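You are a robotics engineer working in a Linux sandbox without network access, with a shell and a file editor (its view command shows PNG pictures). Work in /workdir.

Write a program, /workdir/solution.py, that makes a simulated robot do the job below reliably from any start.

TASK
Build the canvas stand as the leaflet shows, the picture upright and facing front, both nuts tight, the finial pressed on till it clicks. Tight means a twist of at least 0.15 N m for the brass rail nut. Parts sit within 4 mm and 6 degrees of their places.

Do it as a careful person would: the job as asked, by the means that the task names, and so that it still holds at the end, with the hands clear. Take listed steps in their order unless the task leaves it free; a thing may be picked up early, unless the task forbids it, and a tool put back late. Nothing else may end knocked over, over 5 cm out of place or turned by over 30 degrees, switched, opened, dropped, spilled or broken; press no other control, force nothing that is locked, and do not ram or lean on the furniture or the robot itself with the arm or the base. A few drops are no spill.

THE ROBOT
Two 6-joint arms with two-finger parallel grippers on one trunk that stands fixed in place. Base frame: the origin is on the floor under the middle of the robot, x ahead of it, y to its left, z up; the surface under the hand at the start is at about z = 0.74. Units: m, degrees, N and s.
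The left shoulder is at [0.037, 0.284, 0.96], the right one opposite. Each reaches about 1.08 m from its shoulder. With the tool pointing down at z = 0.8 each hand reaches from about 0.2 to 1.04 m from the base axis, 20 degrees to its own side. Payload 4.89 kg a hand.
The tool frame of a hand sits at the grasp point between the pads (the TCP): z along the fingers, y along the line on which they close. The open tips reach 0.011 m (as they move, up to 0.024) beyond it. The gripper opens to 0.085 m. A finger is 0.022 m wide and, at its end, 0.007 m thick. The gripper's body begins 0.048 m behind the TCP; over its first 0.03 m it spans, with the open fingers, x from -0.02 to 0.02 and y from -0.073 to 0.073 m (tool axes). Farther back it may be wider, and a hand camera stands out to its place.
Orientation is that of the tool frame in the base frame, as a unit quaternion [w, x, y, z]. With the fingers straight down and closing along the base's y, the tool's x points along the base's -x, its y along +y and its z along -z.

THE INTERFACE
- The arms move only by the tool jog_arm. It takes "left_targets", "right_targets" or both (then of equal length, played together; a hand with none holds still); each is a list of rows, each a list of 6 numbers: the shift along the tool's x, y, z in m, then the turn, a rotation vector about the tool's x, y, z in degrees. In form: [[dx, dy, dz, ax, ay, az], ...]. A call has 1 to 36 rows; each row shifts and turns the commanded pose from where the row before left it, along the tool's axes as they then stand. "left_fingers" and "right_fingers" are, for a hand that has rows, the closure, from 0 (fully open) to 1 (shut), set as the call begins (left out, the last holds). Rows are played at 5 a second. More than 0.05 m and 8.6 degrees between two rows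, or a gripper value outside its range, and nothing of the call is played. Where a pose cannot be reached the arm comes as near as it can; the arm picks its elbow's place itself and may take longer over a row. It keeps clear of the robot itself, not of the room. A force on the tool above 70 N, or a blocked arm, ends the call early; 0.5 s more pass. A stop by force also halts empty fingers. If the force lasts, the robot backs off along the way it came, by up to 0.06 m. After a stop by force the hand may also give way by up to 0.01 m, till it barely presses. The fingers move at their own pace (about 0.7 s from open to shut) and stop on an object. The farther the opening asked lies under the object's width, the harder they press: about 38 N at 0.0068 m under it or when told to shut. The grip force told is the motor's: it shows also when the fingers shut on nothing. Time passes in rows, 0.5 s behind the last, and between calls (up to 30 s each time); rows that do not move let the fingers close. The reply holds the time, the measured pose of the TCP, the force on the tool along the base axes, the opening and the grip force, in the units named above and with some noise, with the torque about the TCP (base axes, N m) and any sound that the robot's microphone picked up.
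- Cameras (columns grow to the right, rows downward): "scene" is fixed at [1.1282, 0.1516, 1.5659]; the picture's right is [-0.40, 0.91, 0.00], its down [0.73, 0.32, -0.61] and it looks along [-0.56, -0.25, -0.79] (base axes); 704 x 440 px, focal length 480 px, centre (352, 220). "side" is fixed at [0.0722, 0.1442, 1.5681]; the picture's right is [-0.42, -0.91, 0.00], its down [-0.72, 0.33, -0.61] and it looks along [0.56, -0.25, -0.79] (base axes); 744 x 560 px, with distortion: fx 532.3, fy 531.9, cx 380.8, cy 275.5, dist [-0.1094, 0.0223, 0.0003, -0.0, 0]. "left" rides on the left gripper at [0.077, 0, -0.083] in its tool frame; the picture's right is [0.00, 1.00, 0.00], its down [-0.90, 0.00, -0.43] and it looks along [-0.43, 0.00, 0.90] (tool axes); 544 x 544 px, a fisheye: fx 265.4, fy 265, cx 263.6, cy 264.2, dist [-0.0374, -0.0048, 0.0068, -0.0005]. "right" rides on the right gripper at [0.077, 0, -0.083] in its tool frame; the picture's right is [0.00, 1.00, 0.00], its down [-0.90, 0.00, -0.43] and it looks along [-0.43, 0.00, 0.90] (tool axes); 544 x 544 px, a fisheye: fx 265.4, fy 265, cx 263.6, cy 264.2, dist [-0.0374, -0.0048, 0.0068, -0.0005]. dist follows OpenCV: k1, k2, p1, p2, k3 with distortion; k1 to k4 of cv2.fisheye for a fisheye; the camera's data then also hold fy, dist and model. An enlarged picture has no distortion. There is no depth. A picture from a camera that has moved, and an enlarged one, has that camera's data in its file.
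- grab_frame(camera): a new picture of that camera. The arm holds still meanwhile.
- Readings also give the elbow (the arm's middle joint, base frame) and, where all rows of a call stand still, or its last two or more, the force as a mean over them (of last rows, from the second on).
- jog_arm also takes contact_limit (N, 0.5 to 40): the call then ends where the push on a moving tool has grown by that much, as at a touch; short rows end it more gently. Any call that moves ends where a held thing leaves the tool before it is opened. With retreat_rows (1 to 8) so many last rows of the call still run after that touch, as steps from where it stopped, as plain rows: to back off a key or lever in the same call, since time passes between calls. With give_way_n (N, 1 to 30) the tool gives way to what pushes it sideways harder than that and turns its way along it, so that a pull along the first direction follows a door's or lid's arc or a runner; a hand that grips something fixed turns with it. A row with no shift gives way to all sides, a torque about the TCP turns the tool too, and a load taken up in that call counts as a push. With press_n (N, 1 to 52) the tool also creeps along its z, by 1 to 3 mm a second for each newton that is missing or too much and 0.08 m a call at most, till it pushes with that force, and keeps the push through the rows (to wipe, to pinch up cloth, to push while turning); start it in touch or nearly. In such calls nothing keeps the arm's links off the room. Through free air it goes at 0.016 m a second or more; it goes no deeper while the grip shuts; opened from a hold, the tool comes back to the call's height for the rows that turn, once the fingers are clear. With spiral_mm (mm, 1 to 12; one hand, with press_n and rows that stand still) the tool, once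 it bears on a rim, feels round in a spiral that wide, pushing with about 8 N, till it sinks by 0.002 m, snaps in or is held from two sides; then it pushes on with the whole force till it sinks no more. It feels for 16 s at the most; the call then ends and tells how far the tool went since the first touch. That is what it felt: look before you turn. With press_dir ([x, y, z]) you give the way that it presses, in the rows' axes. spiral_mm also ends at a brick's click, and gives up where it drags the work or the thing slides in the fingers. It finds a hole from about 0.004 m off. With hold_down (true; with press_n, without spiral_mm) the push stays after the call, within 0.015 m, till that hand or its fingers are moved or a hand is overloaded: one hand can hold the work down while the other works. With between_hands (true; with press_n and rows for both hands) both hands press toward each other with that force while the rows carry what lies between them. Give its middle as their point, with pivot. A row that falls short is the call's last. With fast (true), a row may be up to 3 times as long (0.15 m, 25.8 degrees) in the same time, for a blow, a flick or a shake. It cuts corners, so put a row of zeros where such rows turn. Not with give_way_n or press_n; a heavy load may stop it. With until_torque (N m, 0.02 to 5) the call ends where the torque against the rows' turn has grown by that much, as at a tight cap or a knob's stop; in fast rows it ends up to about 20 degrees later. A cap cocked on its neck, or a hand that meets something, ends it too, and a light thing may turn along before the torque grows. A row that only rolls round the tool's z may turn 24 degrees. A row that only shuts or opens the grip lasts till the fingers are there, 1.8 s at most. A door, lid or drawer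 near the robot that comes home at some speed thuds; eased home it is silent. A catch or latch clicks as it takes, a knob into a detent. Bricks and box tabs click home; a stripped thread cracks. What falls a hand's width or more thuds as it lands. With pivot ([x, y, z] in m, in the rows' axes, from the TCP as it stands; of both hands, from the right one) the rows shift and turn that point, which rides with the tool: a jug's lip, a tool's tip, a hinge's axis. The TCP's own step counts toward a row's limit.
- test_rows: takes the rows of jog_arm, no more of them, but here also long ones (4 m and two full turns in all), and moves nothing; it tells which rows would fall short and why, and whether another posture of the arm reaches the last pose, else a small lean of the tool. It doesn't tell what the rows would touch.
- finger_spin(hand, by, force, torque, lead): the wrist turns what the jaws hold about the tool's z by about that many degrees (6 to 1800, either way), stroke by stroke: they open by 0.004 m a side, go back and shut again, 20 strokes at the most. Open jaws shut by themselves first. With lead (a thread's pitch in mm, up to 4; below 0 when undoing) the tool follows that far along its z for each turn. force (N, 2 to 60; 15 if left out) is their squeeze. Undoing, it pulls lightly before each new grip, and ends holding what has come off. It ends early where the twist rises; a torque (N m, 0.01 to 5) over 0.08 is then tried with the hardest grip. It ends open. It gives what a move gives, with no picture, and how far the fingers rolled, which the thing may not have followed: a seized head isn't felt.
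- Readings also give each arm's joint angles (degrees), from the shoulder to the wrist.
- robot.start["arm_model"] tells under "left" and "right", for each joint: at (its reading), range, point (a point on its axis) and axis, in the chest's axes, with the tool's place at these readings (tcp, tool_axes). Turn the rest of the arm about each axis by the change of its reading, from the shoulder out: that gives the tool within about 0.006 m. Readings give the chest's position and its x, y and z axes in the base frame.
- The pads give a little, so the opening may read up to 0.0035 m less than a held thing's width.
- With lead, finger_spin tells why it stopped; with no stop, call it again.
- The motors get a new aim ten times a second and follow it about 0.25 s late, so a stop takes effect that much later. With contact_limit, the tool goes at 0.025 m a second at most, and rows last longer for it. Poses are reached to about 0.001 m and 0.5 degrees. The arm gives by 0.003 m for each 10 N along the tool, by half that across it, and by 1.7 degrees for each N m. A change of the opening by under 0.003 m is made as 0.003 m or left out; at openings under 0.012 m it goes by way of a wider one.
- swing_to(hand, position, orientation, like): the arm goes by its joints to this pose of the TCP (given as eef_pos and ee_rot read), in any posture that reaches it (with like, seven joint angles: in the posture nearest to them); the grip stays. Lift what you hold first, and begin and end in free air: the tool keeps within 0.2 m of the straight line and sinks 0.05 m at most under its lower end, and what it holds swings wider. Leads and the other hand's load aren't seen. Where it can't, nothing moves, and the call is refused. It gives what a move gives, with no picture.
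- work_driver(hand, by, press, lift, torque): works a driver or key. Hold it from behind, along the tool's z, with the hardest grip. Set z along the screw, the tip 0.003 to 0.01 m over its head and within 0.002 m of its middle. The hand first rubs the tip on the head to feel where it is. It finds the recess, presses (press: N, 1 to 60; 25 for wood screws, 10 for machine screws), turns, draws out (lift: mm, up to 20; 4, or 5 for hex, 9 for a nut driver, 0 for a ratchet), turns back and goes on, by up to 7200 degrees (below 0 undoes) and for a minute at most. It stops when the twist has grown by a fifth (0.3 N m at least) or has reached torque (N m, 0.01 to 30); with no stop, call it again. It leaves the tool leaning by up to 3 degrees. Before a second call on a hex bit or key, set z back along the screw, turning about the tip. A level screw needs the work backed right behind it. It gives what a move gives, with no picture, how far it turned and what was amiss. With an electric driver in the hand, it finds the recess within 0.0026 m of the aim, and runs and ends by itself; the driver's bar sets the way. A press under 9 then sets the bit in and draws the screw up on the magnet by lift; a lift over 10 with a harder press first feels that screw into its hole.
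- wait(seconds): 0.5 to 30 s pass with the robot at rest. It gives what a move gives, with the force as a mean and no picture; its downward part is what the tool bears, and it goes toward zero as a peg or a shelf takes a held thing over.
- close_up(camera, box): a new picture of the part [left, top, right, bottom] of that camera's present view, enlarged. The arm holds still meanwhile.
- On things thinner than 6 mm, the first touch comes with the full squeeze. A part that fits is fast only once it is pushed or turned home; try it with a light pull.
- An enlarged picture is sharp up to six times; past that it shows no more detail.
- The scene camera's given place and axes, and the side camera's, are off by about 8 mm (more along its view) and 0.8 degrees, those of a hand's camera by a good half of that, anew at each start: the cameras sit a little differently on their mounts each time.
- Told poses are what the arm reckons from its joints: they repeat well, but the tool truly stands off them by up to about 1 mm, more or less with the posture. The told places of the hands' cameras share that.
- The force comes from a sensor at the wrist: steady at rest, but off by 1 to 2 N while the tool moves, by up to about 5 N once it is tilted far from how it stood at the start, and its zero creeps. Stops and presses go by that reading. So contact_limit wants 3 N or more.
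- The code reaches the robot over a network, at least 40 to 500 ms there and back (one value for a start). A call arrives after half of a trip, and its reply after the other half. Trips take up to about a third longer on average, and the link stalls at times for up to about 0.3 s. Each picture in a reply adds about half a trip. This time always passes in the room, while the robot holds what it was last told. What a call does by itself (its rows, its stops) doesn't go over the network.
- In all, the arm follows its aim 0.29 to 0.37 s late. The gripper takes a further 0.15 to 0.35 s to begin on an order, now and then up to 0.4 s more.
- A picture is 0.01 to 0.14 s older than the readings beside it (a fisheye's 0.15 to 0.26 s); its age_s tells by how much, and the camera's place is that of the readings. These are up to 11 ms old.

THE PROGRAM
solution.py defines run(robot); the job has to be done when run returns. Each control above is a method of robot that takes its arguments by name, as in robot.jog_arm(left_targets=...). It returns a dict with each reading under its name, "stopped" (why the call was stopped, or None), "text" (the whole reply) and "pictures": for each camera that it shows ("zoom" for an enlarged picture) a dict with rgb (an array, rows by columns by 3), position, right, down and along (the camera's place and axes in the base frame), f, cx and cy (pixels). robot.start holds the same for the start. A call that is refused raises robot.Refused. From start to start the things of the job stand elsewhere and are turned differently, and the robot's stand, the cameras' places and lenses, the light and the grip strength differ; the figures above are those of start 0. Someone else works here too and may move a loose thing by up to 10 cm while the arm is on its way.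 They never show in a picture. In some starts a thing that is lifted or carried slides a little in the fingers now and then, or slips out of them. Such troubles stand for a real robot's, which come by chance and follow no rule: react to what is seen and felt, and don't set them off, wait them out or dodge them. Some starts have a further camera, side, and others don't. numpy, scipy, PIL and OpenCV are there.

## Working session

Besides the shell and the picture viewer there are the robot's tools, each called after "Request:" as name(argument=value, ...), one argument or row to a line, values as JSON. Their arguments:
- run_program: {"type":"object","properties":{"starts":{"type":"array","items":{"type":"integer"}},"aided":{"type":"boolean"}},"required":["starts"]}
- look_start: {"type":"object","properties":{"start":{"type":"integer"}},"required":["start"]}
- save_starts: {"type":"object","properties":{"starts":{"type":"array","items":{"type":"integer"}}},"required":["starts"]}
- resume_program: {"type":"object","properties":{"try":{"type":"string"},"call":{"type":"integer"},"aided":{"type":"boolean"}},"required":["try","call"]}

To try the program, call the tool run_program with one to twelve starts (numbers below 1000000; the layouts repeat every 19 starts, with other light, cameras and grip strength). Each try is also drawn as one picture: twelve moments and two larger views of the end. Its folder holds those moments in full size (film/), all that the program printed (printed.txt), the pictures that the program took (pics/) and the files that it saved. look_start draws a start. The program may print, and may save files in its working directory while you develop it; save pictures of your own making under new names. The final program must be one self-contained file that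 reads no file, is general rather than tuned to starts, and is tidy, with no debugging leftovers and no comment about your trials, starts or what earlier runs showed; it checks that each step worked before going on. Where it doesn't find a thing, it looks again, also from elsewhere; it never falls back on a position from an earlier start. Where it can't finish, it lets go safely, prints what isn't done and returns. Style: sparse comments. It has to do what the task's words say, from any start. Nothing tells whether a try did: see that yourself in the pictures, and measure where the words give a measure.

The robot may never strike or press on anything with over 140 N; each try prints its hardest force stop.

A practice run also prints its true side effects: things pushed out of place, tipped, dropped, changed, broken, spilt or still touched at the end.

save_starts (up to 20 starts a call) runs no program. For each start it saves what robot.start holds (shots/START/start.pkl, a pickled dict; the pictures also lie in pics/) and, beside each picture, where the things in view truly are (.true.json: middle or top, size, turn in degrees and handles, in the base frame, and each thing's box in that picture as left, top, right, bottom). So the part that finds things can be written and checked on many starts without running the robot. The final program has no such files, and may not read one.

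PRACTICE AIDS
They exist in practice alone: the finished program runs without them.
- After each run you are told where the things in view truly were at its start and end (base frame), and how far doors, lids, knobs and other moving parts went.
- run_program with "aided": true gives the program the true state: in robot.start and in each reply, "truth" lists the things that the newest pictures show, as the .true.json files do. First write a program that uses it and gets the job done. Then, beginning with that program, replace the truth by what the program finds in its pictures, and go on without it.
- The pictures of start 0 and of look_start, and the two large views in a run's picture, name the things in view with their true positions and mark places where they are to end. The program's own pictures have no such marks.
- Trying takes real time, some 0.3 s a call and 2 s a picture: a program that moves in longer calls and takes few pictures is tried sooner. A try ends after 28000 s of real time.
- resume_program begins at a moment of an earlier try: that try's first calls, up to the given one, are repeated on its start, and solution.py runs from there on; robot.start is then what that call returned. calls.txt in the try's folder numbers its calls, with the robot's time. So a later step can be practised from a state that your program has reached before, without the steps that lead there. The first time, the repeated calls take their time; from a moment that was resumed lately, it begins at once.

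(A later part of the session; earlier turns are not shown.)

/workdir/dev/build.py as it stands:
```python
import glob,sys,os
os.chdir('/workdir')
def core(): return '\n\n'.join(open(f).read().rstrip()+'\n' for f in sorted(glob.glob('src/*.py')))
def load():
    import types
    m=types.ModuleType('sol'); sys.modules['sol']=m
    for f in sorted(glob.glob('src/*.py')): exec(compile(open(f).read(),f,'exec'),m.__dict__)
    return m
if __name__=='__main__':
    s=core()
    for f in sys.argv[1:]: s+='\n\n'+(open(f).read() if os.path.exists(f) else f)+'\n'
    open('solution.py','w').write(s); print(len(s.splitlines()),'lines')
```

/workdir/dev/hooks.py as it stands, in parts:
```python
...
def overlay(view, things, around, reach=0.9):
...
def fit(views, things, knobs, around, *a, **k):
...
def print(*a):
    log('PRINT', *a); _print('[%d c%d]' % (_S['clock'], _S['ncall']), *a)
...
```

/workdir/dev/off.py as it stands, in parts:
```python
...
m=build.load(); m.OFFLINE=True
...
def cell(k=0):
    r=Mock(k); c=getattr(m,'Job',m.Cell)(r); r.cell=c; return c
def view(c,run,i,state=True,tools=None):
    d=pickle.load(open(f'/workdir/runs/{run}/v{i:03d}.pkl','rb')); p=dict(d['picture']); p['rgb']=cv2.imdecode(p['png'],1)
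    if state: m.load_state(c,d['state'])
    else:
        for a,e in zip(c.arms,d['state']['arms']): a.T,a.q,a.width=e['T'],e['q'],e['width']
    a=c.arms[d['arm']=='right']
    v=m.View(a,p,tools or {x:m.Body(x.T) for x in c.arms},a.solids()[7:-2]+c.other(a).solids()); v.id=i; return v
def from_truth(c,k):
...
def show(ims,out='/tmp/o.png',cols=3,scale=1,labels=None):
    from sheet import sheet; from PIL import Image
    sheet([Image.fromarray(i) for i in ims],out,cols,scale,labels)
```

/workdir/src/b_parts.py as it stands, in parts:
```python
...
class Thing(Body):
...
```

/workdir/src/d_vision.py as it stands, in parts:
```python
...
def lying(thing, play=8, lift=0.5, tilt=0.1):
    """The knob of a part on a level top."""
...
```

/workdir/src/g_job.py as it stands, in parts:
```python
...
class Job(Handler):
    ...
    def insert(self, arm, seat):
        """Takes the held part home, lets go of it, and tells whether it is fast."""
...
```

Request:
run_program(
  starts=[103,104,106,107,108,109,111,112,113,115,120,129],
)

```text
start 103: the program ran to its end; ended at 1443 s after 547 calls; force stops 0; side effects: none; picture: runs/022_start103/film.png
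truly, at the start (base frame, m): easel foot middle [0.579, -0.074, 0.767], turned -173.0 degrees; easel upright middle [0.746, -0.066, 0.747], turned -169.0 degrees; ledge peg middle [0.802, 0.094, 0.758], turned 56.0 degrees; easel upright middle [0.8, -0.055, 0.747], turned -180.0 degrees; ledge peg middle [0.636, 0.123, 0.758], turned -19.0 degrees; canvas ledge middle [0.402, -0.034, 0.751], turned 87.0 degrees; easel top rail middle [0.927, -0.008, 0.747], turned -80.0 degrees; easel mast middle [0.849, -0.044, 0.746], turned -179.0 degrees; little sunset canvas middle [0.314, -0.128, 0.838], turned 87.0 degrees; canvas clamp middle [0.279, -0.012, 0.752], turned 169.0 degrees; blue dipper pot middle [0.294, 0.081, 0.765], turned -108.0 degrees; brass rail nut middle [0.654, 0.071, 0.747], turned -123.0 degrees; brass rail nut middle [0.567, 0.065, 0.747], turned 97.0 degrees; mast finial middle [0.464, 0.08, 0.752], turned 89.0 degrees; leaflet middle [0.6, -0.291, 0.873], turned -180.0 degrees; leaflet middle [0.555, -0.489, 0.873], turned 0.0 degrees
truly, at the end (base frame, m): easel foot middle [0.579, -0.074, 0.767], turned -173.0 degrees; easel upright middle [0.666, -0.109, 0.865], turned -174.0 degrees; ledge peg middle [0.664, -0.092, 0.814], turned 28.0 degrees; easel upright middle [0.504, -0.13, 0.865], turned -173.0 degrees; ledge peg middle [0.502, -0.113, 0.814], turned 5.0 degrees; canvas ledge middle [0.583, -0.101, 0.833], turned -173.0 degrees; easel top rail middle [0.587, -0.135, 0.951], turned 7.0 degrees; easel mast middle [0.586, -0.128, 0.909], turned -173.0 degrees; little sunset canvas middle [0.583, -0.109, 0.928], turned -173.0 degrees; canvas clamp middle [0.588, -0.135, 1.02], turned -173.0 degrees; blue dipper pot middle [0.573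, -0.018, 0.781], turned 79.0 degrees; brass rail nut middle [0.668, -0.127, 0.965], turned -5.0 degrees; brass rail nut middle [0.507, -0.147, 0.965], turned 124.0 degrees; mast finial middle [0.59, -0.155, 1.057], turned -111.0 degrees; leaflet middle [0.555, -0.489, 0.873], turned 0.0 degrees
truly, parts that move: brown carton back wall turns from 90 (shut) to 0 (open) degrees: 178 at the start, 178 to 178 on the way, 178 at the end
[492 c241] Setback: the rail is not where it was
[1434 c545] The canvas stand is built.
1443.0 calls 547 cpu 177 wall 2723

start 104: the program ran to its end; ended at 1482 s after 513 calls; force stops 0; side effects: none; picture: runs/022_start104/film.png
truly, at the start (base frame, m): easel foot middle [0.612, -0.128, 0.767], turned 177.0 degrees; easel upright middle [0.761, -0.07, 0.747], turned -177.0 degrees; ledge peg middle [0.471, -0.101, 0.758], turned -15.0 degrees; easel upright middle [0.8, -0.105, 0.747], turned -180.0 degrees; ledge peg middle [0.546, 0.052, 0.758], turned 149.0 degrees; canvas ledge middle [0.406, -0.11, 0.751], turned -90.0 degrees; easel top rail middle [0.921, -0.066, 0.747], turned -86.0 degrees; easel mast middle [0.848, -0.114, 0.746], turned 177.0 degrees; little sunset canvas middle [0.293, -0.168, 0.838], turned 87.0 degrees; canvas clamp middle [0.331, -0.042, 0.752], turned -90.0 degrees; blue dipper pot middle [0.327, 0.054, 0.765], turned 149.0 degrees; brass rail nut middle [0.615, 0.017, 0.747], turned -103.0 degrees; brass rail nut middle [0.522, 0.004, 0.747], turned -5.0 degrees; mast finial middle [0.451, 0.052, 0.752], turned 61.0 degrees; leaflet middle [0.6, -0.34, 0.873], turned -180.0 degrees; leaflet middle [0.555, -0.539, 0.873], turned 0.0 degrees
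truly, at the end (base frame, m): easel foot middle [0.607, -0.124, 0.767], turned -179.0 degrees; easel upright middle [0.689, -0.169, 0.865], turned 180.0 degrees; ledge peg middle [0.525, -0.154, 0.814], turned -2.0 degrees; easel upright middle [0.525, -0.171, 0.865], turned -180.0 degrees; ledge peg middle [0.689, -0.152, 0.814], turned 157.0 degrees; canvas ledge middle [0.607, -0.151, 0.833], turned -179.0 degrees; easel top rail middle [0.607, -0.187, 0.951], turned 1.0 degrees; easel mast middle [0.607, -0.178, 0.909], turned -179.0 degrees; little sunset canvas middle [0.607, -0.159, 0.927], turned -179.0 degrees; canvas clamp middle [0.607, -0.186, 1.02], turned -180.0 degrees; blue dipper pot middle [0.607, -0.068, 0.781], turned -28.0 degrees; brass rail nut middle [0.689, -0.187, 0.965], turned -17.0 degrees; brass rail nut middle [0.526, -0.189, 0.965], turned 72.0 degrees; mast finial middle [0.608, -0.206, 1.057], turned 154.0 degrees; leaflet middle [0.555, -0.539, 0.873], turned 0.0 degrees
truly, parts that move: brown carton right wall turns from 90 (shut) to 0 (open) degrees: 2 at the start, 2 to 2 on the way, 2 at the end
[262 c105] Setback: the part left the fingers
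[1338 c446] Setback: the pot is not where it was
[1473 c511] The canvas stand is built.
1482.0 calls 513 cpu 174 wall 2840

start 106: the program ran to its end; ended at 1412 s after 519 calls; force stops 0; side effects: none; picture: runs/022_start106/film.png
truly, at the start (base frame, m): easel foot middle [0.664, -0.11, 0.767], turned -178.0 degrees; easel upright middle [0.813, -0.107, 0.747], turned 179.0 degrees; ledge peg middle [0.795, 0.027, 0.758], turned 0.0 degrees; easel upright middle [0.865, -0.043, 0.747], turned 177.0 degrees; ledge peg middle [0.593, 0.008, 0.758], turned 6.0 degrees; canvas ledge middle [0.477, -0.114, 0.751], turned -85.0 degrees; easel top rail middle [0.986, -0.018, 0.747], turned 91.0 degrees; easel mast middle [0.925, -0.168, 0.746], turned -176.0 degrees; little sunset canvas middle [0.36, -0.174, 0.838], turned 102.0 degrees; canvas clamp middle [0.375, -0.031, 0.752], turned 113.0 degrees; blue dipper pot middle [0.388, 0.048, 0.765], turned -86.0 degrees; brass rail nut middle [0.635, 0.046, 0.747], turned 120.0 degrees; brass rail nut middle [0.55, 0.038, 0.747], turned -97.0 degrees; mast finial middle [0.499, 0.051, 0.752], turned -137.0 degrees; leaflet middle [0.65, -0.341, 0.873], turned -180.0 degrees; slotted canvas block middle [0.36, -0.174, 0.756], turned -78.0 degrees
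truly, at the end (base frame, m): easel foot middle [0.664, -0.111, 0.767], turned -179.0 degrees; easel upright middle [0.747, -0.155, 0.865], turned -179.0 degrees; ledge peg middle [0.583, -0.143, 0.814], turned -6.0 degrees; easel upright middle [0.583, -0.159, 0.865], turned -179.0 degrees; ledge peg middle [0.746, -0.138, 0.814], turned -1.0 degrees; canvas ledge middle [0.665, -0.138, 0.833], turned -179.0 degrees; easel top rail middle [0.665, -0.174, 0.951], turned -179.0 degrees; easel mast middle [0.665, -0.166, 0.908], turned -179.0 degrees; little sunset canvas middle [0.665, -0.147, 0.927], turned -178.0 degrees; canvas clamp middle [0.665, -0.174, 1.019], turned -179.0 degrees; blue dipper pot middle [0.663, -0.055, 0.781], turned 95.0 degrees; brass rail nut middle [0.584, -0.178, 0.965], turned 154.0 degrees; brass rail nut middle [0.747, -0.174, 0.965], turned 53.0 degrees; mast finial middle [0.666, -0.194, 1.057], turned -27.0 degrees; leaflet middle [0.605, -0.539, 0.873], turned 0.0 degrees
truly, parts that move: brown carton right bottom flap turns from 90 (shut) to 0 (open) degrees: -0 at the start, -0 to -0 on the way, -0 at the end; brown carton right wall turns from 90 (shut) to 0 (open) degrees: 2 at the start, 2 to 2 on the way, 2 at the end
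[1403 c517] The canvas stand is built.
1411.9 calls 519 cpu 154 wall 2723

start 107: the program ran to its end; ended at 825 s after 316 calls; force stops 0; side effects: none; picture: runs/022_start107/film.png
truly, at the start (base frame, m): easel foot middle [0.556, -0.085, 0.767], turned -178.0 degrees; easel upright middle [0.705, -0.037, 0.747], turned 176.0 degrees; ledge peg middle [0.518, 0.086, 0.758], turned -85.0 degrees; easel upright middle [0.748, -0.053, 0.747], turned 180.0 degrees; ledge peg middle [0.656, 0.042, 0.758], turned 108.0 degrees; canvas ledge middle [0.356, -0.075, 0.751], turned -91.0 degrees; easel top rail middle [0.868, -0.215, 0.747], turned 90.0 degrees; easel mast middle [0.802, -0.051, 0.746], turned -177.0 degrees; little sunset canvas middle [0.274, -0.231, 0.838], turned 90.0 degrees; canvas clamp middle [0.255, 0.002, 0.752], turned -171.0 degrees; blue dipper pot middle [0.259, 0.09, 0.765], turned 122.0 degrees; brass rail nut middle [0.568, 0.064, 0.747], turned -135.0 degrees; brass rail nut middle [0.472, 0.075, 0.747], turned 101.0 degrees; mast finial middle [0.411, 0.082, 0.752], turned -4.0 degrees; leaflet middle [0.55, -0.291, 0.873], turned -180.0 degrees; leaflet middle [0.505, -0.489, 0.873], turned 0.0 degrees
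truly, at the end (base frame, m): easel foot middle [0.555, -0.088, 0.767], turned -177.0 degrees; easel upright middle [0.639, -0.128, 0.865], turned -177.0 degrees; ledge peg middle [0.638, -0.112, 0.814], turned 4.0 degrees; easel upright middle [0.475, -0.139, 0.865], turned -177.0 degrees; ledge peg middle [0.474, -0.122, 0.814], turned -170.0 degrees; canvas ledge middle [0.556, -0.115, 0.833], turned -176.0 degrees; easel top rail middle [0.559, -0.15, 0.951], turned 4.0 degrees; easel mast middle [0.802, -0.051, 0.746], turned -177.0 degrees; little sunset canvas middle [0.274, -0.231, 0.838], turned 90.0 degrees; canvas clamp middle [0.255, 0.002, 0.752], turned -171.0 degrees; blue dipper pot middle [0.259, 0.09, 0.765], turned 122.0 degrees; brass rail nut middle [0.64, -0.146, 0.965], turned 19.0 degrees; brass rail nut middle [0.503, 0.054, 0.747], turned 119.0 degrees; mast finial middle [0.411, 0.082, 0.752], turned -4.0 degrees; leaflet middle [0.505, -0.489, 0.873], turned 0.0 degrees
[522 c257] Setback: the part left the fingers
[811 c311] Setback: no grip gets the nut to its place
[816 c313] Setback: no grip gets the nut to its place
[816 c314] Setback: no grip gets the nut to its place
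[816 c315] Setback: no grip gets the nut to its place
[816 c315] Stopped: the nut could not be fitted. Not fitted: nut, mast, canvas, clamp, pot, finial.
825.0 calls 316 cpu 144 wall 1695

start 108: the program ran to its end; ended at 1743 s after 633 calls; force stops 0; side effects: none; picture: runs/022_start108/film.png
truly, at the start (base frame, m): easel foot middle [0.653, 0.001, 0.767], turned -179.0 degrees; easel upright middle [0.809, 0.041, 0.747], turned 178.0 degrees; ledge peg middle [0.939, 0.153, 0.758], turned -149.0 degrees; easel upright middle [0.85, -0.005, 0.747], turned -180.0 degrees; ledge peg middle [0.514, 0.012, 0.758], turned -106.0 degrees; canvas ledge middle [0.455, -0.01, 0.751], turned -90.0 degrees; easel top rail middle [0.962, 0.003, 0.747], turned -102.0 degrees; easel mast middle [0.891, -0.017, 0.746], turned -180.0 degrees; little sunset canvas middle [0.356, -0.083, 0.838], turned 83.0 degrees; canvas clamp middle [0.504, 0.149, 0.752], turned 80.0 degrees; blue dipper pot middle [0.365, 0.079, 0.765], turned -26.0 degrees; brass rail nut middle [0.691, 0.128, 0.747], turned 109.0 degrees; brass rail nut middle [0.611, 0.157, 0.747], turned 88.0 degrees; mast finial middle [0.431, 0.126, 0.752], turned -86.0 degrees; leaflet middle [0.65, -0.241, 0.873], turned -180.0 degrees; leaflet middle [0.605, -0.439, 0.873], turned 0.0 degrees
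truly, at the end (base frame, m): easel foot middle [0.653, -0.001, 0.767], turned -179.0 degrees; easel upright middle [0.735, -0.045, 0.865], turned -180.0 degrees; ledge peg middle [0.735, -0.029, 0.814], turned 156.0 degrees; easel upright middle [0.571, -0.048, 0.865], turned -179.0 degrees; ledge peg middle [0.571, -0.031, 0.814], turned 7.0 degrees; canvas ledge middle [0.653, -0.028, 0.833], turned -179.0 degrees; easel top rail middle [0.654, -0.063, 0.951], turned -179.0 degrees; easel mast middle [0.891, -0.017, 0.746], turned -180.0 degrees; little sunset canvas middle [0.356, -0.083, 0.838], turned 83.0 degrees; canvas clamp middle [0.504, 0.149, 0.752], turned 80.0 degrees; blue dipper pot middle [0.365, 0.079, 0.765], turned -26.0 degrees; brass rail nut middle [0.736, -0.064, 0.965], turned 1.0 degrees; brass rail nut middle [0.69, 0.077, 0.763], turned -126.0 degrees; mast finial middle [0.431, 0.126, 0.752], turned -86.0 degrees; leaflet middle [0.605, -0.439, 0.873], turned 0.0 degrees
[590 c283] Setback: the part left the fingers
[929 c405] Setback: the part left the fingers
[1458 c536] Setback: no nut was found
[1551 c568] Setback: no nut was found
[1642 c600] Setback: no nut was found
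[1733 c632] Setback: no nut was found
[1733 c632] Stopped: the nut could not be fitted. Not fitted: nut, mast, canvas, clamp, pot, finial.
1743.0 calls 633 cpu 530 wall 3117

start 109: the program ran to its end; ended at 1429 s after 524 calls; force stops 0; side effects: none; picture: runs/022_start109/film.png
truly, at the start (base frame, m): easel foot middle [0.629, -0.012, 0.767], turned 3.0 degrees; easel upright middle [0.812, -0.005, 0.747], turned -180.0 degrees; ledge peg middle [0.761, 0.109, 0.758], turned -131.0 degrees; easel upright middle [0.852, -0.022, 0.747], turned -177.0 degrees; ledge peg middle [0.578, 0.132, 0.758], turned -75.0 degrees; canvas ledge middle [0.469, -0.015, 0.751], turned -90.0 degrees; easel top rail middle [0.979, 0.042, 0.747], turned -82.0 degrees; easel mast middle [0.9, -0.04, 0.746], turned 179.0 degrees; little sunset canvas middle [0.373, -0.11, 0.838], turned 91.0 degrees; canvas clamp middle [0.372, 0.047, 0.752], turned -120.0 degrees; blue dipper pot middle [0.344, 0.147, 0.765], turned -138.0 degrees; brass rail nut middle [0.691, 0.135, 0.747], turned 81.0 degrees; brass rail nut middle [0.62, 0.139, 0.747], turned 98.0 degrees; mast finial middle [0.486, 0.136, 0.752], turned 1.0 degrees; leaflet middle [0.65, -0.241, 0.873], turned -180.0 degrees; slotted canvas block middle [0.373, -0.11, 0.756], turned -89.0 degrees
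truly, at the end (base frame, m): easel foot middle [0.629, -0.011, 0.767], turned 2.0 degrees; easel upright middle [0.545, 0.032, 0.865], turned 2.0 degrees; ledge peg middle [0.545, 0.015, 0.814], turned -22.0 degrees; easel upright middle [0.709, 0.039, 0.865], turned -178.0 degrees; ledge peg middle [0.71, 0.021, 0.814], turned -5.0 degrees; canvas ledge middle [0.628, 0.016, 0.833], turned 2.0 degrees; easel top rail middle [0.626, 0.052, 0.95], turned 2.0 degrees; easel mast middle [0.626, 0.044, 0.908], turned -178.0 degrees; little sunset canvas middle [0.627, 0.025, 0.927], turned 3.0 degrees; canvas clamp middle [0.626, 0.052, 1.019], turned 2.0 degrees; blue dipper pot middle [0.631, -0.067, 0.781], turned -136.0 degrees; brass rail nut middle [0.708, 0.057, 0.965], turned -82.0 degrees; brass rail nut middle [0.544, 0.051, 0.965], turned 71.0 degrees; mast finial middle [0.625, 0.072, 1.057], turned -41.0 degrees
truly, parts that move: brown carton right bottom flap turns from 90 (shut) to 0 (open) degrees: -0 at the start, -0 to -0 on the way, -0 at the end
[1418 c522] The canvas stand is built.
1429.2 calls 524 cpu 159 wall 2789

start 111: the program ran to its end; ended at 1568 s after 576 calls; force stops 0; side effects: none; picture: runs/022_start111/film.png
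truly, at the start (base frame, m): easel foot middle [0.626, -0.125, 0.767], turned -175.0 degrees; easel upright middle [0.773, -0.055, 0.747], turned 178.0 degrees; ledge peg middle [0.87, 0.043, 0.758], turned 14.0 degrees; easel upright middle [0.844, -0.105, 0.747], turned -169.0 degrees; ledge peg middle [0.55, 0.011, 0.758], turned -110.0 degrees; canvas ledge middle [0.456, -0.11, 0.751], turned -90.0 degrees; easel top rail middle [0.976, -0.118, 0.747], turned -80.0 degrees; easel mast middle [0.909, -0.179, 0.746], turned 179.0 degrees; little sunset canvas middle [0.369, -0.282, 0.838], turned 70.0 degrees; canvas clamp middle [0.35, -0.13, 0.752], turned -174.0 degrees; blue dipper pot middle [0.374, -0.027, 0.765], turned 167.0 degrees; brass rail nut middle [0.684, 0.034, 0.747], turned -86.0 degrees; brass rail nut middle [0.597, 0.014, 0.747], turned 104.0 degrees; mast finial middle [0.467, 0.029, 0.752], turned -71.0 degrees; leaflet middle [0.65, -0.34, 0.873], turned -180.0 degrees; leaflet middle [0.605, -0.539, 0.873], turned 0.0 degrees
truly, at the end (base frame, m): easel foot middle [0.626, -0.126, 0.767], turned -175.0 degrees; easel upright middle [0.711, -0.165, 0.865], turned -176.0 degrees; ledge peg middle [0.547, -0.162, 0.814], turned 6.0 degrees; easel upright middle [0.548, -0.178, 0.865], turned -176.0 degrees; ledge peg middle [0.71, -0.148, 0.814], turned 177.0 degrees; canvas ledge middle [0.628, -0.153, 0.833], turned -175.0 degrees; easel top rail middle [0.63, -0.188, 0.951], turned -175.0 degrees; easel mast middle [0.63, -0.18, 0.909], turned -175.0 degrees; little sunset canvas middle [0.629, -0.16, 0.928], turned -175.0 degrees; canvas clamp middle [0.631, -0.187, 1.019], turned -175.0 degrees; blue dipper pot middle [0.622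, -0.07, 0.781], turned -8.0 degrees; brass rail nut middle [0.712, -0.183, 0.965], turned 66.0 degrees; brass rail nut middle [0.55, -0.196, 0.965], turned 37.0 degrees; mast finial middle [0.633, -0.207, 1.057], turned 31.0 degrees; leaflet middle [0.605, -0.539, 0.873], turned 0.0 degrees
[910 c343] Setback: no free way for the right arm
[1559 c574] The canvas stand is built.
1567.9 calls 576 cpu 276 wall 2984

start 112: the program ran to its end; ended at 1330 s after 533 calls; force stops 0; side effects: none; picture: runs/022_start112/film.png
truly, at the start (base frame, m): easel foot middle [0.609, -0.083, 0.767], turned -4.0 degrees; easel upright middle [0.763, -0.039, 0.747], turned -178.0 degrees; ledge peg middle [0.662, 0.084, 0.758], turned -70.0 degrees; easel upright middle [0.8, -0.055, 0.747], turned -180.0 degrees; ledge peg middle [0.808, 0.103, 0.758], turned 12.0 degrees; canvas ledge middle [0.429, -0.071, 0.751], turned -96.0 degrees; easel top rail middle [0.9, -0.019, 0.747], turned 95.0 degrees; easel mast middle [0.85, -0.054, 0.746], turned 180.0 degrees; little sunset canvas middle [0.315, -0.173, 0.838], turned 90.0 degrees; canvas clamp middle [0.283, 0.072, 0.752], turned 109.0 degrees; blue dipper pot middle [0.425, 0.084, 0.765], turned 104.0 degrees; brass rail nut middle [0.62, 0.053, 0.747], turned -74.0 degrees; brass rail nut middle [0.537, 0.097, 0.747], turned -12.0 degrees; mast finial middle [0.518, 0.045, 0.752], turned 91.0 degrees; leaflet middle [0.6, -0.291, 0.873], turned -180.0 degrees; leaflet middle [0.555, -0.489, 0.873], turned 0.0 degrees
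truly, at the end (base frame, m): easel foot middle [0.608, -0.081, 0.767], turned -4.0 degrees; easel upright middle [0.53, -0.03, 0.865], turned -6.0 degrees; ledge peg middle [0.529, -0.046, 0.814], turned -179.0 degrees; easel upright middle [0.693, -0.042, 0.865], turned 175.0 degrees; ledge peg middle [0.692, -0.058, 0.814], turned 173.0 degrees; canvas ledge middle [0.61, -0.054, 0.833], turned -4.0 degrees; easel top rail middle [0.613, -0.019, 0.951], turned 176.0 degrees; easel mast middle [0.613, -0.027, 0.909], turned -4.0 degrees; little sunset canvas middle [0.61, -0.046, 0.927], turned -4.0 degrees; canvas clamp middle [0.614, -0.02, 1.02], turned -4.0 degrees; blue dipper pot middle [0.604, -0.138, 0.781], turned 99.0 degrees; brass rail nut middle [0.695, -0.024, 0.965], turned -142.0 degrees; brass rail nut middle [0.532, -0.012, 0.965], turned 149.0 degrees; mast finial middle [0.615, 0.0, 1.057], turned -23.0 degrees; leaflet middle [0.555, -0.489, 0.873], turned 0.0 degrees
truly, parts that move: brown carton back wall turns from 90 (shut) to 0 (open) degrees: 178 at the start, 178 to 178 on the way, 178 at the end
[1109 c419] Setback: the clamp is not where it was
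[1322 c531] The canvas stand is built.
1330.2 calls 533 cpu 163 wall 2662

start 113: the program ran to its end; ended at 226 s after 61 calls; force stops 0; side effects: none; picture: runs/022_start113/film.png
truly, at the start (base frame, m): easel foot middle [0.663, -0.015, 0.767], turned -178.0 degrees; easel upright middle [0.8, -0.005, 0.747], turned -180.0 degrees; ledge peg middle [0.789, 0.15, 0.758], turned -112.0 degrees; easel upright middle [0.859, 0.009, 0.747], turned 180.0 degrees; ledge peg middle [0.51, -0.024, 0.758], turned 106.0 degrees; canvas ledge middle [0.456, -0.01, 0.751], turned -90.0 degrees; easel top rail middle [0.978, 0.041, 0.747], turned -97.0 degrees; easel mast middle [0.907, 0.003, 0.746], turned 176.0 degrees; little sunset canvas middle [0.366, -0.106, 0.838], turned 78.0 degrees; canvas clamp middle [0.362, 0.016, 0.752], turned 156.0 degrees; blue dipper pot middle [0.341, 0.131, 0.765], turned -165.0 degrees; brass rail nut middle [0.652, 0.138, 0.747], turned 142.0 degrees; brass rail nut middle [0.591, 0.138, 0.747], turned 97.0 degrees; mast finial middle [0.462, 0.126, 0.752], turned -154.0 degrees; leaflet middle [0.65, -0.248, 0.873], turned 180.0 degrees; leaflet middle [0.605, -0.44, 0.873], turned 0.0 degrees
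truly, at the end (base frame, m): easel foot middle [0.663, -0.015, 0.767], turned -178.0 degrees; easel upright middle [0.8, -0.005, 0.747], turned -180.0 degrees; ledge peg middle [0.789, 0.15, 0.758], turned -112.0 degrees; easel upright middle [0.859, 0.009, 0.747], turned 180.0 degrees; ledge peg middle [0.51, -0.024, 0.758], turned 106.0 degrees; canvas ledge middle [0.456, -0.01, 0.751], turned -90.0 degrees; easel top rail middle [0.978, 0.041, 0.747], turned -97.0 degrees; easel mast middle [0.907, 0.003, 0.746], turned 176.0 degrees; little sunset canvas middle [0.366, -0.106, 0.838], turned 78.0 degrees; canvas clamp middle [0.362, 0.016, 0.752], turned 156.0 degrees; blue dipper pot middle [0.341, 0.131, 0.765], turned -165.0 degrees; brass rail nut middle [0.652, 0.138, 0.747], turned 142.0 degrees; brass rail nut middle [0.591, 0.138, 0.747], turned 97.0 degrees; mast finial middle [0.462, 0.126, 0.752], turned -154.0 degrees; leaflet middle [0.605, -0.44, 0.873], turned 0.0 degrees
[206 c60] Stopped: no canvas was found. Not fitted: ledge, mast, rail, upright, upright, clamp, pot, nut, nut, finial, peg, peg, canvas.
225.5 calls 61 cpu 129 wall 717

start 115: the program ran to its end; ended at 987 s after 286 calls; force stops 0; side effects: mini upright1 on the floor; picture: runs/022_start115/film.png
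truly, at the start (base frame, m): easel foot middle [0.653, -0.158, 0.767], turned 175.0 degrees; easel upright middle [0.8, -0.155, 0.747], turned -180.0 degrees; ledge peg middle [0.497, 0.011, 0.758], turned 74.0 degrees; easel upright middle [0.848, -0.143, 0.747], turned 178.0 degrees; ledge peg middle [0.384, -0.059, 0.758], turned -115.0 degrees; canvas ledge middle [0.482, -0.165, 0.751], turned -96.0 degrees; easel top rail middle [0.983, -0.246, 0.747], turned 81.0 degrees; easel mast middle [0.915, -0.173, 0.746], turned -178.0 degrees; little sunset canvas middle [0.363, -0.256, 0.838], turned 90.0 degrees; canvas clamp middle [0.388, -0.129, 0.752], turned 106.0 degrees; blue dipper pot middle [0.325, 0.008, 0.765], turned -80.0 degrees; brass rail nut middle [0.683, -0.018, 0.747], turned -39.0 degrees; brass rail nut middle [0.598, -0.02, 0.747], turned 72.0 degrees; mast finial middle [0.542, -0.025, 0.752], turned 90.0 degrees; leaflet middle [0.65, -0.39, 0.873], turned -180.0 degrees; slotted canvas block middle [0.363, -0.256, 0.756], turned -90.0 degrees
truly, at the end (base frame, m): easel foot middle [0.653, -0.158, 0.767], turned 175.0 degrees; easel upright middle [0.73, -0.212, 0.865], turned 175.0 degrees; ledge peg middle [0.497, 0.011, 0.758], turned 74.0 degrees; easel upright middle [0.508, 0.102, 0.007], turned 164.0 degrees; ledge peg middle [0.384, -0.059, 0.758], turned -115.0 degrees; canvas ledge middle [0.482, -0.165, 0.751], turned -96.0 degrees; easel top rail middle [0.983, -0.246, 0.747], turned 81.0 degrees; easel mast middle [0.915, -0.173, 0.746], turned -178.0 degrees; little sunset canvas middle [0.363, -0.256, 0.838], turned 90.0 degrees; canvas clamp middle [0.388, -0.129, 0.752], turned 106.0 degrees; blue dipper pot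 middle [0.325, 0.008, 0.765], turned -80.0 degrees; brass rail nut middle [0.683, -0.018, 0.747], turned -39.0 degrees; brass rail nut middle [0.598, -0.02, 0.747], turned 72.0 degrees; mast finial middle [0.542, -0.025, 0.752], turned 90.0 degrees; leaflet middle [0.605, -0.589, 0.873], turned 0.0 degrees
[229 c94] Setback: the part left the fingers
[278 c117] Setback: the upright is not where it was
[546 c185] Setback: no upright was found
[685 c218] Setback: no upright was found
[822 c251] Setback: no upright was found
[963 c285] Setback: no upright was found
[963 c285] Stopped: the upright could not be fitted. Not fitted: upright, peg, peg, ledge, rail, nut, nut, mast, canvas, clamp, pot, finial.
987.2 calls 286 cpu 576 wall 2010

start 120: the program ran to its end; ended at 1541 s after 563 calls; force stops 0; side effects: none; picture: runs/022_start120/film.png
truly, at the start (base frame, m): easel foot middle [0.65, -0.02, 0.767], turned -180.0 degrees; easel upright middle [0.811, 0.035, 0.747], turned 178.0 degrees; ledge peg middle [0.698, 0.112, 0.758], turned 142.0 degrees; easel upright middle [0.856, 0.043, 0.747], turned -177.0 degrees; ledge peg middle [0.74, 0.117, 0.758], turned -157.0 degrees; canvas ledge middle [0.453, -0.023, 0.751], turned -94.0 degrees; easel top rail middle [0.964, 0.017, 0.747], turned -96.0 degrees; easel mast middle [0.905, -0.023, 0.746], turned -179.0 degrees; little sunset canvas middle [0.359, -0.14, 0.838], turned 77.0 degrees; canvas clamp middle [0.353, 0.009, 0.752], turned -174.0 degrees; blue dipper pot middle [0.351, 0.112, 0.765], turned 38.0 degrees; brass rail nut middle [0.652, 0.147, 0.747], turned 17.0 degrees; brass rail nut middle [0.562, 0.138, 0.747], turned 111.0 degrees; mast finial middle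 [0.478, 0.145, 0.752], turned 111.0 degrees; leaflet middle [0.65, -0.241, 0.873], turned -180.0 degrees; leaflet middle [0.605, -0.439, 0.873], turned 0.0 degrees
truly, at the end (base frame, m): easel foot middle [0.65, -0.021, 0.767], turned 180.0 degrees; easel upright middle [0.731, -0.068, 0.865], turned 179.0 degrees; ledge peg middle [0.568, -0.05, 0.814], turned -174.0 degrees; easel upright middle [0.568, -0.067, 0.865], turned 179.0 degrees; ledge peg middle [0.732, -0.051, 0.814], turned 22.0 degrees; canvas ledge middle [0.65, -0.048, 0.833], turned 180.0 degrees; easel top rail middle [0.65, -0.084, 0.951], turned 0.0 degrees; easel mast middle [0.649, -0.075, 0.909], turned 180.0 degrees; little sunset canvas middle [0.649, -0.057, 0.927], turned 180.0 degrees; canvas clamp middle [0.65, -0.083, 1.019], turned 180.0 degrees; blue dipper pot middle [0.65, 0.035, 0.781], turned -142.0 degrees; brass rail nut middle [0.731, -0.086, 0.965], turned 170.0 degrees; brass rail nut middle [0.568, -0.085, 0.965], turned 139.0 degrees; mast finial middle [0.649, -0.103, 1.057], turned -64.0 degrees
[361 c147] Setback: the part left the fingers
[544 c227] Setback: the part left the fingers
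[1530 c561] The canvas stand is built.
1540.6 calls 563 cpu 174 wall 2934

start 129: the program ran to its end; ended at 2206 s after 763 calls; force stops 0; side effects: none; picture: runs/022_start129/film.png
truly, at the start (base frame, m): easel foot middle [0.56, -0.131, 0.767], turned -178.0 degrees; easel upright middle [0.708, -0.098, 0.747], turned -180.0 degrees; ledge peg middle [0.422, -0.169, 0.758], turned 143.0 degrees; easel upright middle [0.748, -0.097, 0.747], turned -178.0 degrees; ledge peg middle [0.715, 0.043, 0.758], turned 109.0 degrees; canvas ledge middle [0.357, -0.106, 0.751], turned -89.0 degrees; easel top rail middle [0.886, -0.061, 0.747], turned -95.0 degrees; easel mast middle [0.804, -0.097, 0.746], turned 177.0 degrees; little sunset canvas middle [0.249, -0.216, 0.838], turned 95.0 degrees; canvas clamp middle [0.259, -0.048, 0.752], turned -167.0 degrees; blue dipper pot middle [0.244, 0.047, 0.765], turned 75.0 degrees; brass rail nut middle [0.653, 0.036, 0.747], turned 68.0 degrees; brass rail nut middle [0.524, 0.04, 0.747], turned 26.0 degrees; mast finial middle [0.433, -0.007, 0.752], turned 88.0 degrees; leaflet middle [0.55, -0.34, 0.873], turned -180.0 degrees; leaflet middle [0.505, -0.539, 0.873], turned 0.0 degrees
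truly, at the end (base frame, m): easel foot middle [0.559, -0.133, 0.767], turned -177.0 degrees; easel upright middle [0.48, -0.183, 0.865], turned -178.0 degrees; ledge peg middle [0.479, -0.166, 0.814], turned -176.0 degrees; easel upright middle [0.644, -0.174, 0.865], turned -178.0 degrees; ledge peg middle [0.643, -0.157, 0.814], turned -176.0 degrees; canvas ledge middle [0.56, -0.159, 0.833], turned -177.0 degrees; easel top rail middle [0.562, -0.195, 0.951], turned 3.0 degrees; easel mast middle [0.562, -0.187, 0.909], turned -177.0 degrees; little sunset canvas middle [0.56, -0.168, 0.927], turned -177.0 degrees; canvas clamp middle [0.562, -0.194, 1.02], turned -177.0 degrees; blue dipper pot middle [0.556, -0.076, 0.781], turned -169.0 degrees; brass rail nut middle [0.481, -0.201, 0.965], turned 156.0 degrees; brass rail nut middle [0.645, -0.192, 0.965], turned 178.0 degrees; mast finial middle [0.564, -0.214, 1.057], turned 113.0 degrees; leaflet middle [0.505, -0.539, 0.873], turned 0.0 degrees
truly, parts that move: brown carton right wall turns from 90 (shut) to 0 (open) degrees: 2 at the start, 2 to 2 on the way, 2 at the end; brown carton right bottom flap turns from 90 (shut) to 0 (open) degrees: -0 at the start, -0 to -0 on the way, -0 at the end
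[142 c44] Setback: the upright is not where it was
[421 c174] Setback: the part left the fingers
[1098 c361] Setback: the part left the fingers
[1189 c409] Setback: the canvas is not where it was
[1420 c476] Setback: no canvas was found
[1524 c508] Setback: no canvas was found
[1588 c527] Setback: the canvas is not where it was
[1823 c594] Setback: no canvas was found
[2197 c761] The canvas stand is built.
2206.2 calls 763 cpu 549 wall 3952
```

```bash
cd /workdir; grep 'locate canvas' runs/022_*/log.txt | cut -c1-150; cat dev/rng.sh dev/lg.sh
```

```text
runs/022_start103/log.txt:  96.5 c39 locate canvas [12, 13, 14, 15] (0.85 0.90 47) [ 313.8 -129.6  837.3] [-0.05, -1.0, -0.0] [-0. -0.  1.] 4.4s
runs/022_start104/log.txt:  93.4 c36 locate canvas [12, 13, 14, 15] (0.82 0.80 100) [ 293.2 -168.5  837.5] [-0.05, -1.0, -0.0] [ 0. -0.  1.] 5.4s
runs/022_start106/log.txt:  87.3 c37 locate canvas [12, 13, 14, 15] (0.89 0.94 64) [ 360.3 -175.5  837.2] [0.22, -0.98, 0.0] [-0.  0.  1.] 5.6s
runs/022_start107/log.txt:  90.5 c37 locate canvas [12, 13, 14, 15] (0.26 0.07 22) [878.7  56.9 837.1] [0.01, 1.0, -0.0] [-0.  0.  1.] 4.9s
runs/022_start107/log.txt:  90.5 c37 locate canvas [1] (0.73 0.60 94) [ 275.5 -231.1  837.2] [-0.0, -1.0, -0.0] [ 0. -0.  1.] 5.6s
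runs/022_start108/log.txt:  90.9 c36 locate canvas [12, 13, 14, 15] (0.88 0.84 68) [357.6 -81.9 837.8] [-0.12, -0.99, -0.0] [ 0. -0.  1.] 5.4s
runs/022_start109/log.txt:  93.2 c38 locate canvas [12, 13, 14, 15] (0.86 0.74 89) [ 371.  -109.4  838. ] [-0.01, 1.0, 0.0] [0. 0. 1.] 5.8s
runs/022_start111/log.txt:  83.3 c36 locate canvas [12, 13, 14, 15] (0.38 0.31 48) [ 302.  -111.9  837.5] [0.0, -1.0, -0.0] [0. 0. 1.] 5.7s
runs/022_start111/log.txt:  83.3 c36 locate canvas [1] (0.80 0.70 103) [ 368.6 -281.9  837.4] [-0.34, -0.94, -0.0] [0. 0. 1.] 6.1s
runs/022_start112/log.txt:  84.6 c37 locate canvas [12, 13, 14, 15] (0.23 0.08 29) [948.4 -17.3 837.1] [-0.11, -0.99, 0.0] [-0. -0.  1.] 5.1s
runs/022_start112/log.txt:  84.6 c37 locate canvas [1] (0.90 0.92 115) [ 315.3 -173.8  837. ] [0.01, -1.0, -0.0] [-0. -0.  1.] 5.9s
runs/022_start113/log.txt:  99.0 c38 locate canvas [12, 13, 14, 15] (0.40 0.19 35) [970.   97.9 838.6] [0.0, 1.0, 0.0] [-0. -0.  1.] 5.4s
runs/022_start113/log.txt:  99.0 c38 locate canvas [1] (0.42 0.43 54) [1047.9 -120.2  838.3] [1.0, 0.0, 0.0] [ 0. -0.  1.] 6.4s
runs/022_start113/log.txt: 139.6 c43 locate canvas [16, 17, 18] (0.34 0.20 55) [ 309.  -167.2  838.6] [-0.03, -1.0, 0.0] [0. 0. 1.] 8.0s
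runs/022_start113/log.txt: 139.6 c43 locate canvas [1] (0.42 0.43 54) [1047.9 -120.2  838.3] [1.0, 0.0, 0.0] [ 0. -0.  1.] 5.5s
runs/022_start113/log.txt: 178.8 c52 locate canvas [19, 20, 21, 22] (0.29 0.17 46) [238.5  49.2 838.9] [-0.0, 1.0, -0.0] [-0. -0.  1.] 3.8s
runs/022_start113/log.txt: 178.8 c52 locate canvas [1] (0.42 0.43 54) [1047.9 -120.2  838.3] [1.0, 0.0, 0.0] [ 0. -0.  1.] 3.7s
runs/022_start113/log.txt: 206.6 c60 locate canvas [23, 24, 25, 26] (0.45 0.42 57) [226.   89.8 839. ] [0.0, -1.0, -0.0] [0. 0. 1.] 9.8s
runs/022_start113/log.txt: 206.6 c60 locate canvas [1] (0.42 0.43 54) [1047.9 -120.2  838.3] [1.0, 0.0, 0.0] [ 0. -0.  1.] 4.1s
runs/022_start115/log.txt:  84.7 c36 locate canvas [12, 13, 14, 15] (0.33 0.14 31) [ 362.3 -227.1  837.7] [0.01, -1.0, -0.0] [ 0. -0.  1.] 5.9s
runs/022_start115/log.txt:  84.7 c36 locate canvas [1] (0.38 0.22 48) [944.8 -52.8 837.8] [0.01, 1.0, -0.0] [-0.  0.  1.] 6.6s
runs/022_start115/log.txt: 126.7 c42 locate canvas [16, 17, 18] (0.70 0.53 155) [ 362.7 -256.4  837.7] [0.01, -1.0, 0.0] [ 0. -0.  1.] 7.7s
runs/022_start120/log.txt:  96.7 c36 locate canvas [12, 13, 14, 15] (0.37 0.14 31) [967.9  93.4 837.4] [-0.0, -1.0, -0.0] [0. 0. 1.] 5.6s
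runs/022_start120/log.txt:  96.7 c36 locate canvas [1] (0.67 0.53 86) [ 358.6 -140.3  837.5] [0.23, 0.97, -0.0] [-0. -0.  1.] 6.3s
runs/022_start129/log.txt:  92.6 c36 locate canvas [12, 13, 14, 15] (0.61 0.67 34) [ 258.9 -176.8  837.1] [-0.09, 1.0, -0.0] [-0.  0.  1.] 5.1s
runs/022_start129/log.txt:1194.8 c412 locate canvas [149, 150] (0.51 0.41 108) [ 233.2 -217.9  837.3] [-0.09, 1.0, 0.0] [-0.  0.  1.] 1.6s
runs/022_start129/log.txt:1220.0 c420 locate canvas [151, 152, 153, 154] (0.27 0.09 29) [ 230.2 -182.3  837.1] [-0.09, 1.0, 0.0] [-0.  0.  1.] 2.7s
runs/022_start129/log.txt:1220.0 c420 locate canvas [] (0.00 0.00 0) None None None 0.0s
runs/022_start129/log.txt:1248.0 c427 locate canvas [155, 156, 157] (0.53 0.50 38) [848.9  63.6 837.2] [1.0, -0.0, -0.0] [ 0. -0.  1.] 4.7s
runs/022_start129/log.txt:1248.0 c427 locate canvas [] (0.00 0.00 0) None None None 0.0s
runs/022_start129/log.txt:1280.8 c436 locate canvas [158, 159, 160, 161] (0.30 0.09 84) [602.9  79.7 836.9] [-1.0, -0.0, 0.0] [0. 0. 1.] 4.8s
runs/022_start129/log.txt:1280.8 c436 locate canvas [] (0.00 0.00 0) None None None 0.0s
runs/022_start129/log.txt:1306.3 c444 locate canvas [162, 163, 164, 165] (0.30 0.14 73) [786.8  49.5 837.3] [1.0, 0.0, -0.0] [ 0. -0.  1.] 8.8s
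runs/022_start129/log.txt:1306.3 c444 locate canvas [] (0.00 0.00 0) None None None 0.0s
runs/022_start129/log.txt:1345.1 c453 locate canvas [166, 167, 168, 169] (0.20 0.00 23) [ 828.4 -170.1  837.3] [-0.0, -1.0, -0.0] [0. 0. 1.] 3.0s
runs/022_start129/log.txt:1345.1 c453 locate canvas [] (0.00 0.00 0) None None None 0.0s
runs/022_start129/log.txt:1361.8 c459 locate canvas [170, 171, 172] (0.50 0.41 58) [ 257.6 -215.5  837.1] [0.05, 1.0, 0.0] [-0. -0.  1.] 5.1s
runs/022_start129/log.txt:1361.8 c459 locate canvas [] (0.00 0.00 0) None None None 0.0s
runs/022_start129/log.txt:1394.5 c468 locate canvas [173, 174, 175, 176] (0.32 0.14 50) [830.1  33.4 837.2] [-0.0, 1.0, -0.0] [-0. -0.  1.] 5.0s
runs/022_start129/log.txt:1394.5 c468 locate canvas [] (0.00 0.00 0) None None None 0.0s
runs/022_start129/log.txt:1420.8 c476 locate canvas [177, 178, 179, 180] (0.35 0.29 25) [189.4   8.7 837.1] [0.05, 1.0, 0.0] [-0. -0.  1.] 7.1s
runs/022_start129/log.txt:1420.8 c476 locate canvas [] (0.00 0.00 0) None None None 0.0s
runs/022_start129/log.txt:1454.0 c486 locate canvas [182, 183, 184, 185] (0.33 0.17 36) [804.5  51.6 837.2] [1.0, -0.0, 0.0] [ 0. -0.  1.] 3.5s
runs/022_start129/log.txt:1454.0 c486 locate canvas [] (0.00 0.00 0) None None None 0.0s
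runs/022_start129/log.txt:1472.9 c492 locate canvas [186, 187, 188] (0.54 0.47 88) [ 257.1 -215.   837.3] [0.02, 1.0, 0.0] [-0. -0.  1.] 6.0s
runs/022_start129/log.txt:1472.9 c492 locate canvas [] (0.00 0.00 0) None None None 0.0s
runs/022_start129/log.txt:1498.7 c500 locate canvas [189, 190, 191, 192] (0.27 0.12 65) [323.7  35.8 837.3] [0.0, 1.0, -0.0] [-0. -0.  1.] 4.4s
runs/022_start129/log.txt:1498.7 c500 locate canvas [] (0.00 0.00 0) None None None 0.0s
runs/022_start129/log.txt:1524.0 c508 locate canvas [193, 194, 195, 196] (0.38 0.12 69) [689.2 -79.2 836.9] [-0.0, -1.0, 0.0] [0. 0. 1.] 7.5s
runs/022_start129/log.txt:1524.0 c508 locate canvas [] (0.00 0.00 0) None None None 0.0s
runs/022_start129/log.txt:1556.0 c518 locate canvas [198, 199, 200, 201] (0.21 0.12 39) [489.7  23.5 836.9] [1.0, 0.0, -0.0] [ 0. -0.  1.] 3.0s
runs/022_start129/log.txt:1556.0 c518 locate canvas [] (0.00 0.00 0) None None None 0.0s
runs/022_start129/log.txt:1573.5 c524 locate canvas [202, 203, 204] (0.64 0.56 46) [860.6  33.  837.2] [0.0, 1.0, -0.0] [-0. -0.  1.] 5.1s
runs/022_start129/log.txt:1597.7 c532 locate canvas [206, 207] (0.37 0.35 53) [887.9  35.8 837.1] [-0.0, -1.0, 0.0] [0. 0. 1.] 2.2s
runs/022_start129/log.txt:1626.1 c541 locate canvas [208, 209, 210, 211] (0.22 0.10 28) [901.7 -36.3 837.2] [-0.18, -0.98, -0.0] [0. 0. 1.] 3.1s
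runs/022_start129/log.txt:1626.1 c541 locate canvas [] (0.00 0.00 0) None None None 0.0s
runs/022_start129/log.txt:1644.5 c547 locate canvas [212, 213, 214] (0.50 0.41 58) [ 257.8 -216.1  837.1] [0.02, 1.0, 0.0] [-0. -0.  1.] 6.0s
runs/022_start129/log.txt:1644.5 c547 locate canvas [] (0.00 0.00 0) None None None 0.0s
runs/022_start129/log.txt:1672.2 c555 locate canvas [215, 216, 217, 218] (0.29 0.10 62) [809.   36.4 837.1] [0.0, -1.0, 0.0] [0. 0. 1.] 5.0s
runs/022_start129/log.txt:1672.2 c555 locate canvas [] (0.00 0.00 0) None None None 0.0s
runs/022_start129/log.txt:1697.8 c563 locate canvas [219, 220, 221, 222] (0.31 0.15 78) [785.6  48.9 837.2] [1.0, 0.0, 0.0] [ 0. -0.  1.] 8.8s
runs/022_start129/log.txt:1697.8 c563 locate canvas [] (0.00 0.00 0) None None None 0.0s
runs/022_start129/log.txt:1730.4 c571 locate canvas [223, 224, 225, 226] (0.20 0.00 24) [ 828.6 -169.8  837.3] [0.0, 1.0, -0.0] [-0. -0.  1.] 3.1s
runs/022_start129/log.txt:1730.4 c571 locate canvas [] (0.00 0.00 0) None None None 0.0s
runs/022_start129/log.txt:1764.9 c577 locate canvas [227, 228, 229] (0.40 0.28 50) [829.8  33.6 837.2] [0.0, -1.0, 0.0] [0. 0. 1.] 5.6s
runs/022_start129/log.txt:1764.9 c577 locate canvas [] (0.00 0.00 0) None None None 0.0s
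runs/022_start129/log.txt:1797.6 c586 locate canvas [230, 231, 232, 233] (0.32 0.07 51) [830.1  10.3 837.2] [-0.0, 1.0, -0.0] [-0. -0.  1.] 4.4s
runs/022_start129/log.txt:1797.6 c586 locate canvas [] (0.00 0.00 0) None None None 0.0s
runs/022_start129/log.txt:1823.0 c594 locate canvas [234, 235, 236, 237] (0.32 0.23 23) [189.3   8.1 837.1] [0.05, 1.0, 0.0] [-0. -0.  1.] 7.8s
runs/022_start129/log.txt:1823.0 c594 locate canvas [] (0.00 0.00 0) None None None 0.0s
runs/022_start129/log.txt:1855.9 c604 locate canvas [239, 240, 241, 242] (0.25 0.15 32) [864.8 -31.9 837.2] [-0.1, -0.99, -0.0] [0. 0. 1.] 3.2s
runs/022_start129/log.txt:1855.9 c604 locate canvas [] (0.00 0.00 0) None None None 0.0s
runs/022_start129/log.txt:1874.1 c610 locate canvas [243, 244, 245] (0.59 0.40 79) [ 233.8 -216.5  837.1] [0.09, -1.0, -0.0] [ 0. -0.  1.] 5.6s
#!/bin/bash
# rng.sh RUN c0 c1 : compact log between calls
W=${W:-200} /workdir/dev/lg.sh $1 | awk -v a=$2 -v b=$3 '{n=substr($2,2)+0} n>=a && n<=b' | grep -v " fit \|^ *[0-9.]* c[0-9]* [a-z]*\[\| vantage\| travel [lr]\| sight$\| grasp$" | sed -E 's/^ *[0-9.]+ //'
#!/bin/bash
# lg.sh RUN [from-pattern] [to-pattern]
f=/workdir/runs/$1/log.txt
sed -n "/${2:-.}/,/${3:-ZZZZ}/p" $f | grep -v " view \| route \| release \| pick  \| thread  " | sed -E 's/ [a-z]+\(0.00 1.00 0\)//g; s/ [a-z]+\[[-+]0.0[0-9](,[-+]0.0[0-9])+\]//g; s/jog_arm //; s/ +/ /g; s/M \[[^]]*\] //; s/stopped in row ([0-9]+) \([a-z]+ hand\):/row \1/; s/contact_limit/lim/; s/(_fingers.: 0...)[0-9]*/\1/; s/ [0-9.]+s$//' | cut -c1-${W:-230}
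```

```bash
cd /workdir; cat > /tmp/t5.py <<'E'
import sys; sys.path.insert(0,'/workdir/dev')
from off import *
m.log=lambda *a:None
run='022_start113'
c=cell(0); view(c,run,20); 
k=18
c2=cell(0); from_truth(c2,k); cv=[t for t in c2.things if t.shape.name=='canvas'][0]
ims=[]
for i in (1,15,18,22,26,25):
    v=view(c,run,i,False); t=m.Thing(cv.shape,cv.T,c.table)
    s=m.fit([v],[t],[m.lying(t,3)],c.things); print(i,s[t],t.middle)
    ims.append(m.overlay(v,[t],c.things))
show(ims,scale=0.7)
E
python3 /tmp/t5.py | tail
```

```text
1 Score(share=np.float64(0.8461538461538461), worst=np.float64(0.849939771671874), count=np.int64(66)) [ 366.3 -105.9  837.8]
15 Score(share=np.float64(0.6781609195402298), worst=np.float64(0.4675574536574769), count=np.int64(59)) [ 364.8 -106.1  837.8]
18 Score(share=np.float64(0.796875), worst=np.float64(0.5577715157780406), count=np.int64(102)) [ 367.7 -106.9  837.8]
22 Score(share=np.float64(0.6538461538461539), worst=np.float64(0.39274817443723314), count=np.int64(51)) [ 367.2 -106.8  837.9]
26 Score(share=np.float64(0.8699186991869918), worst=np.float64(0.8160816756702811), count=np.int64(107)) [ 367.  -106.4  838. ]
25 Score(share=np.float64(0.765625), worst=np.float64(0.6253124077736049), count=np.int64(98)) [ 367.  -106.8  838. ]
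```

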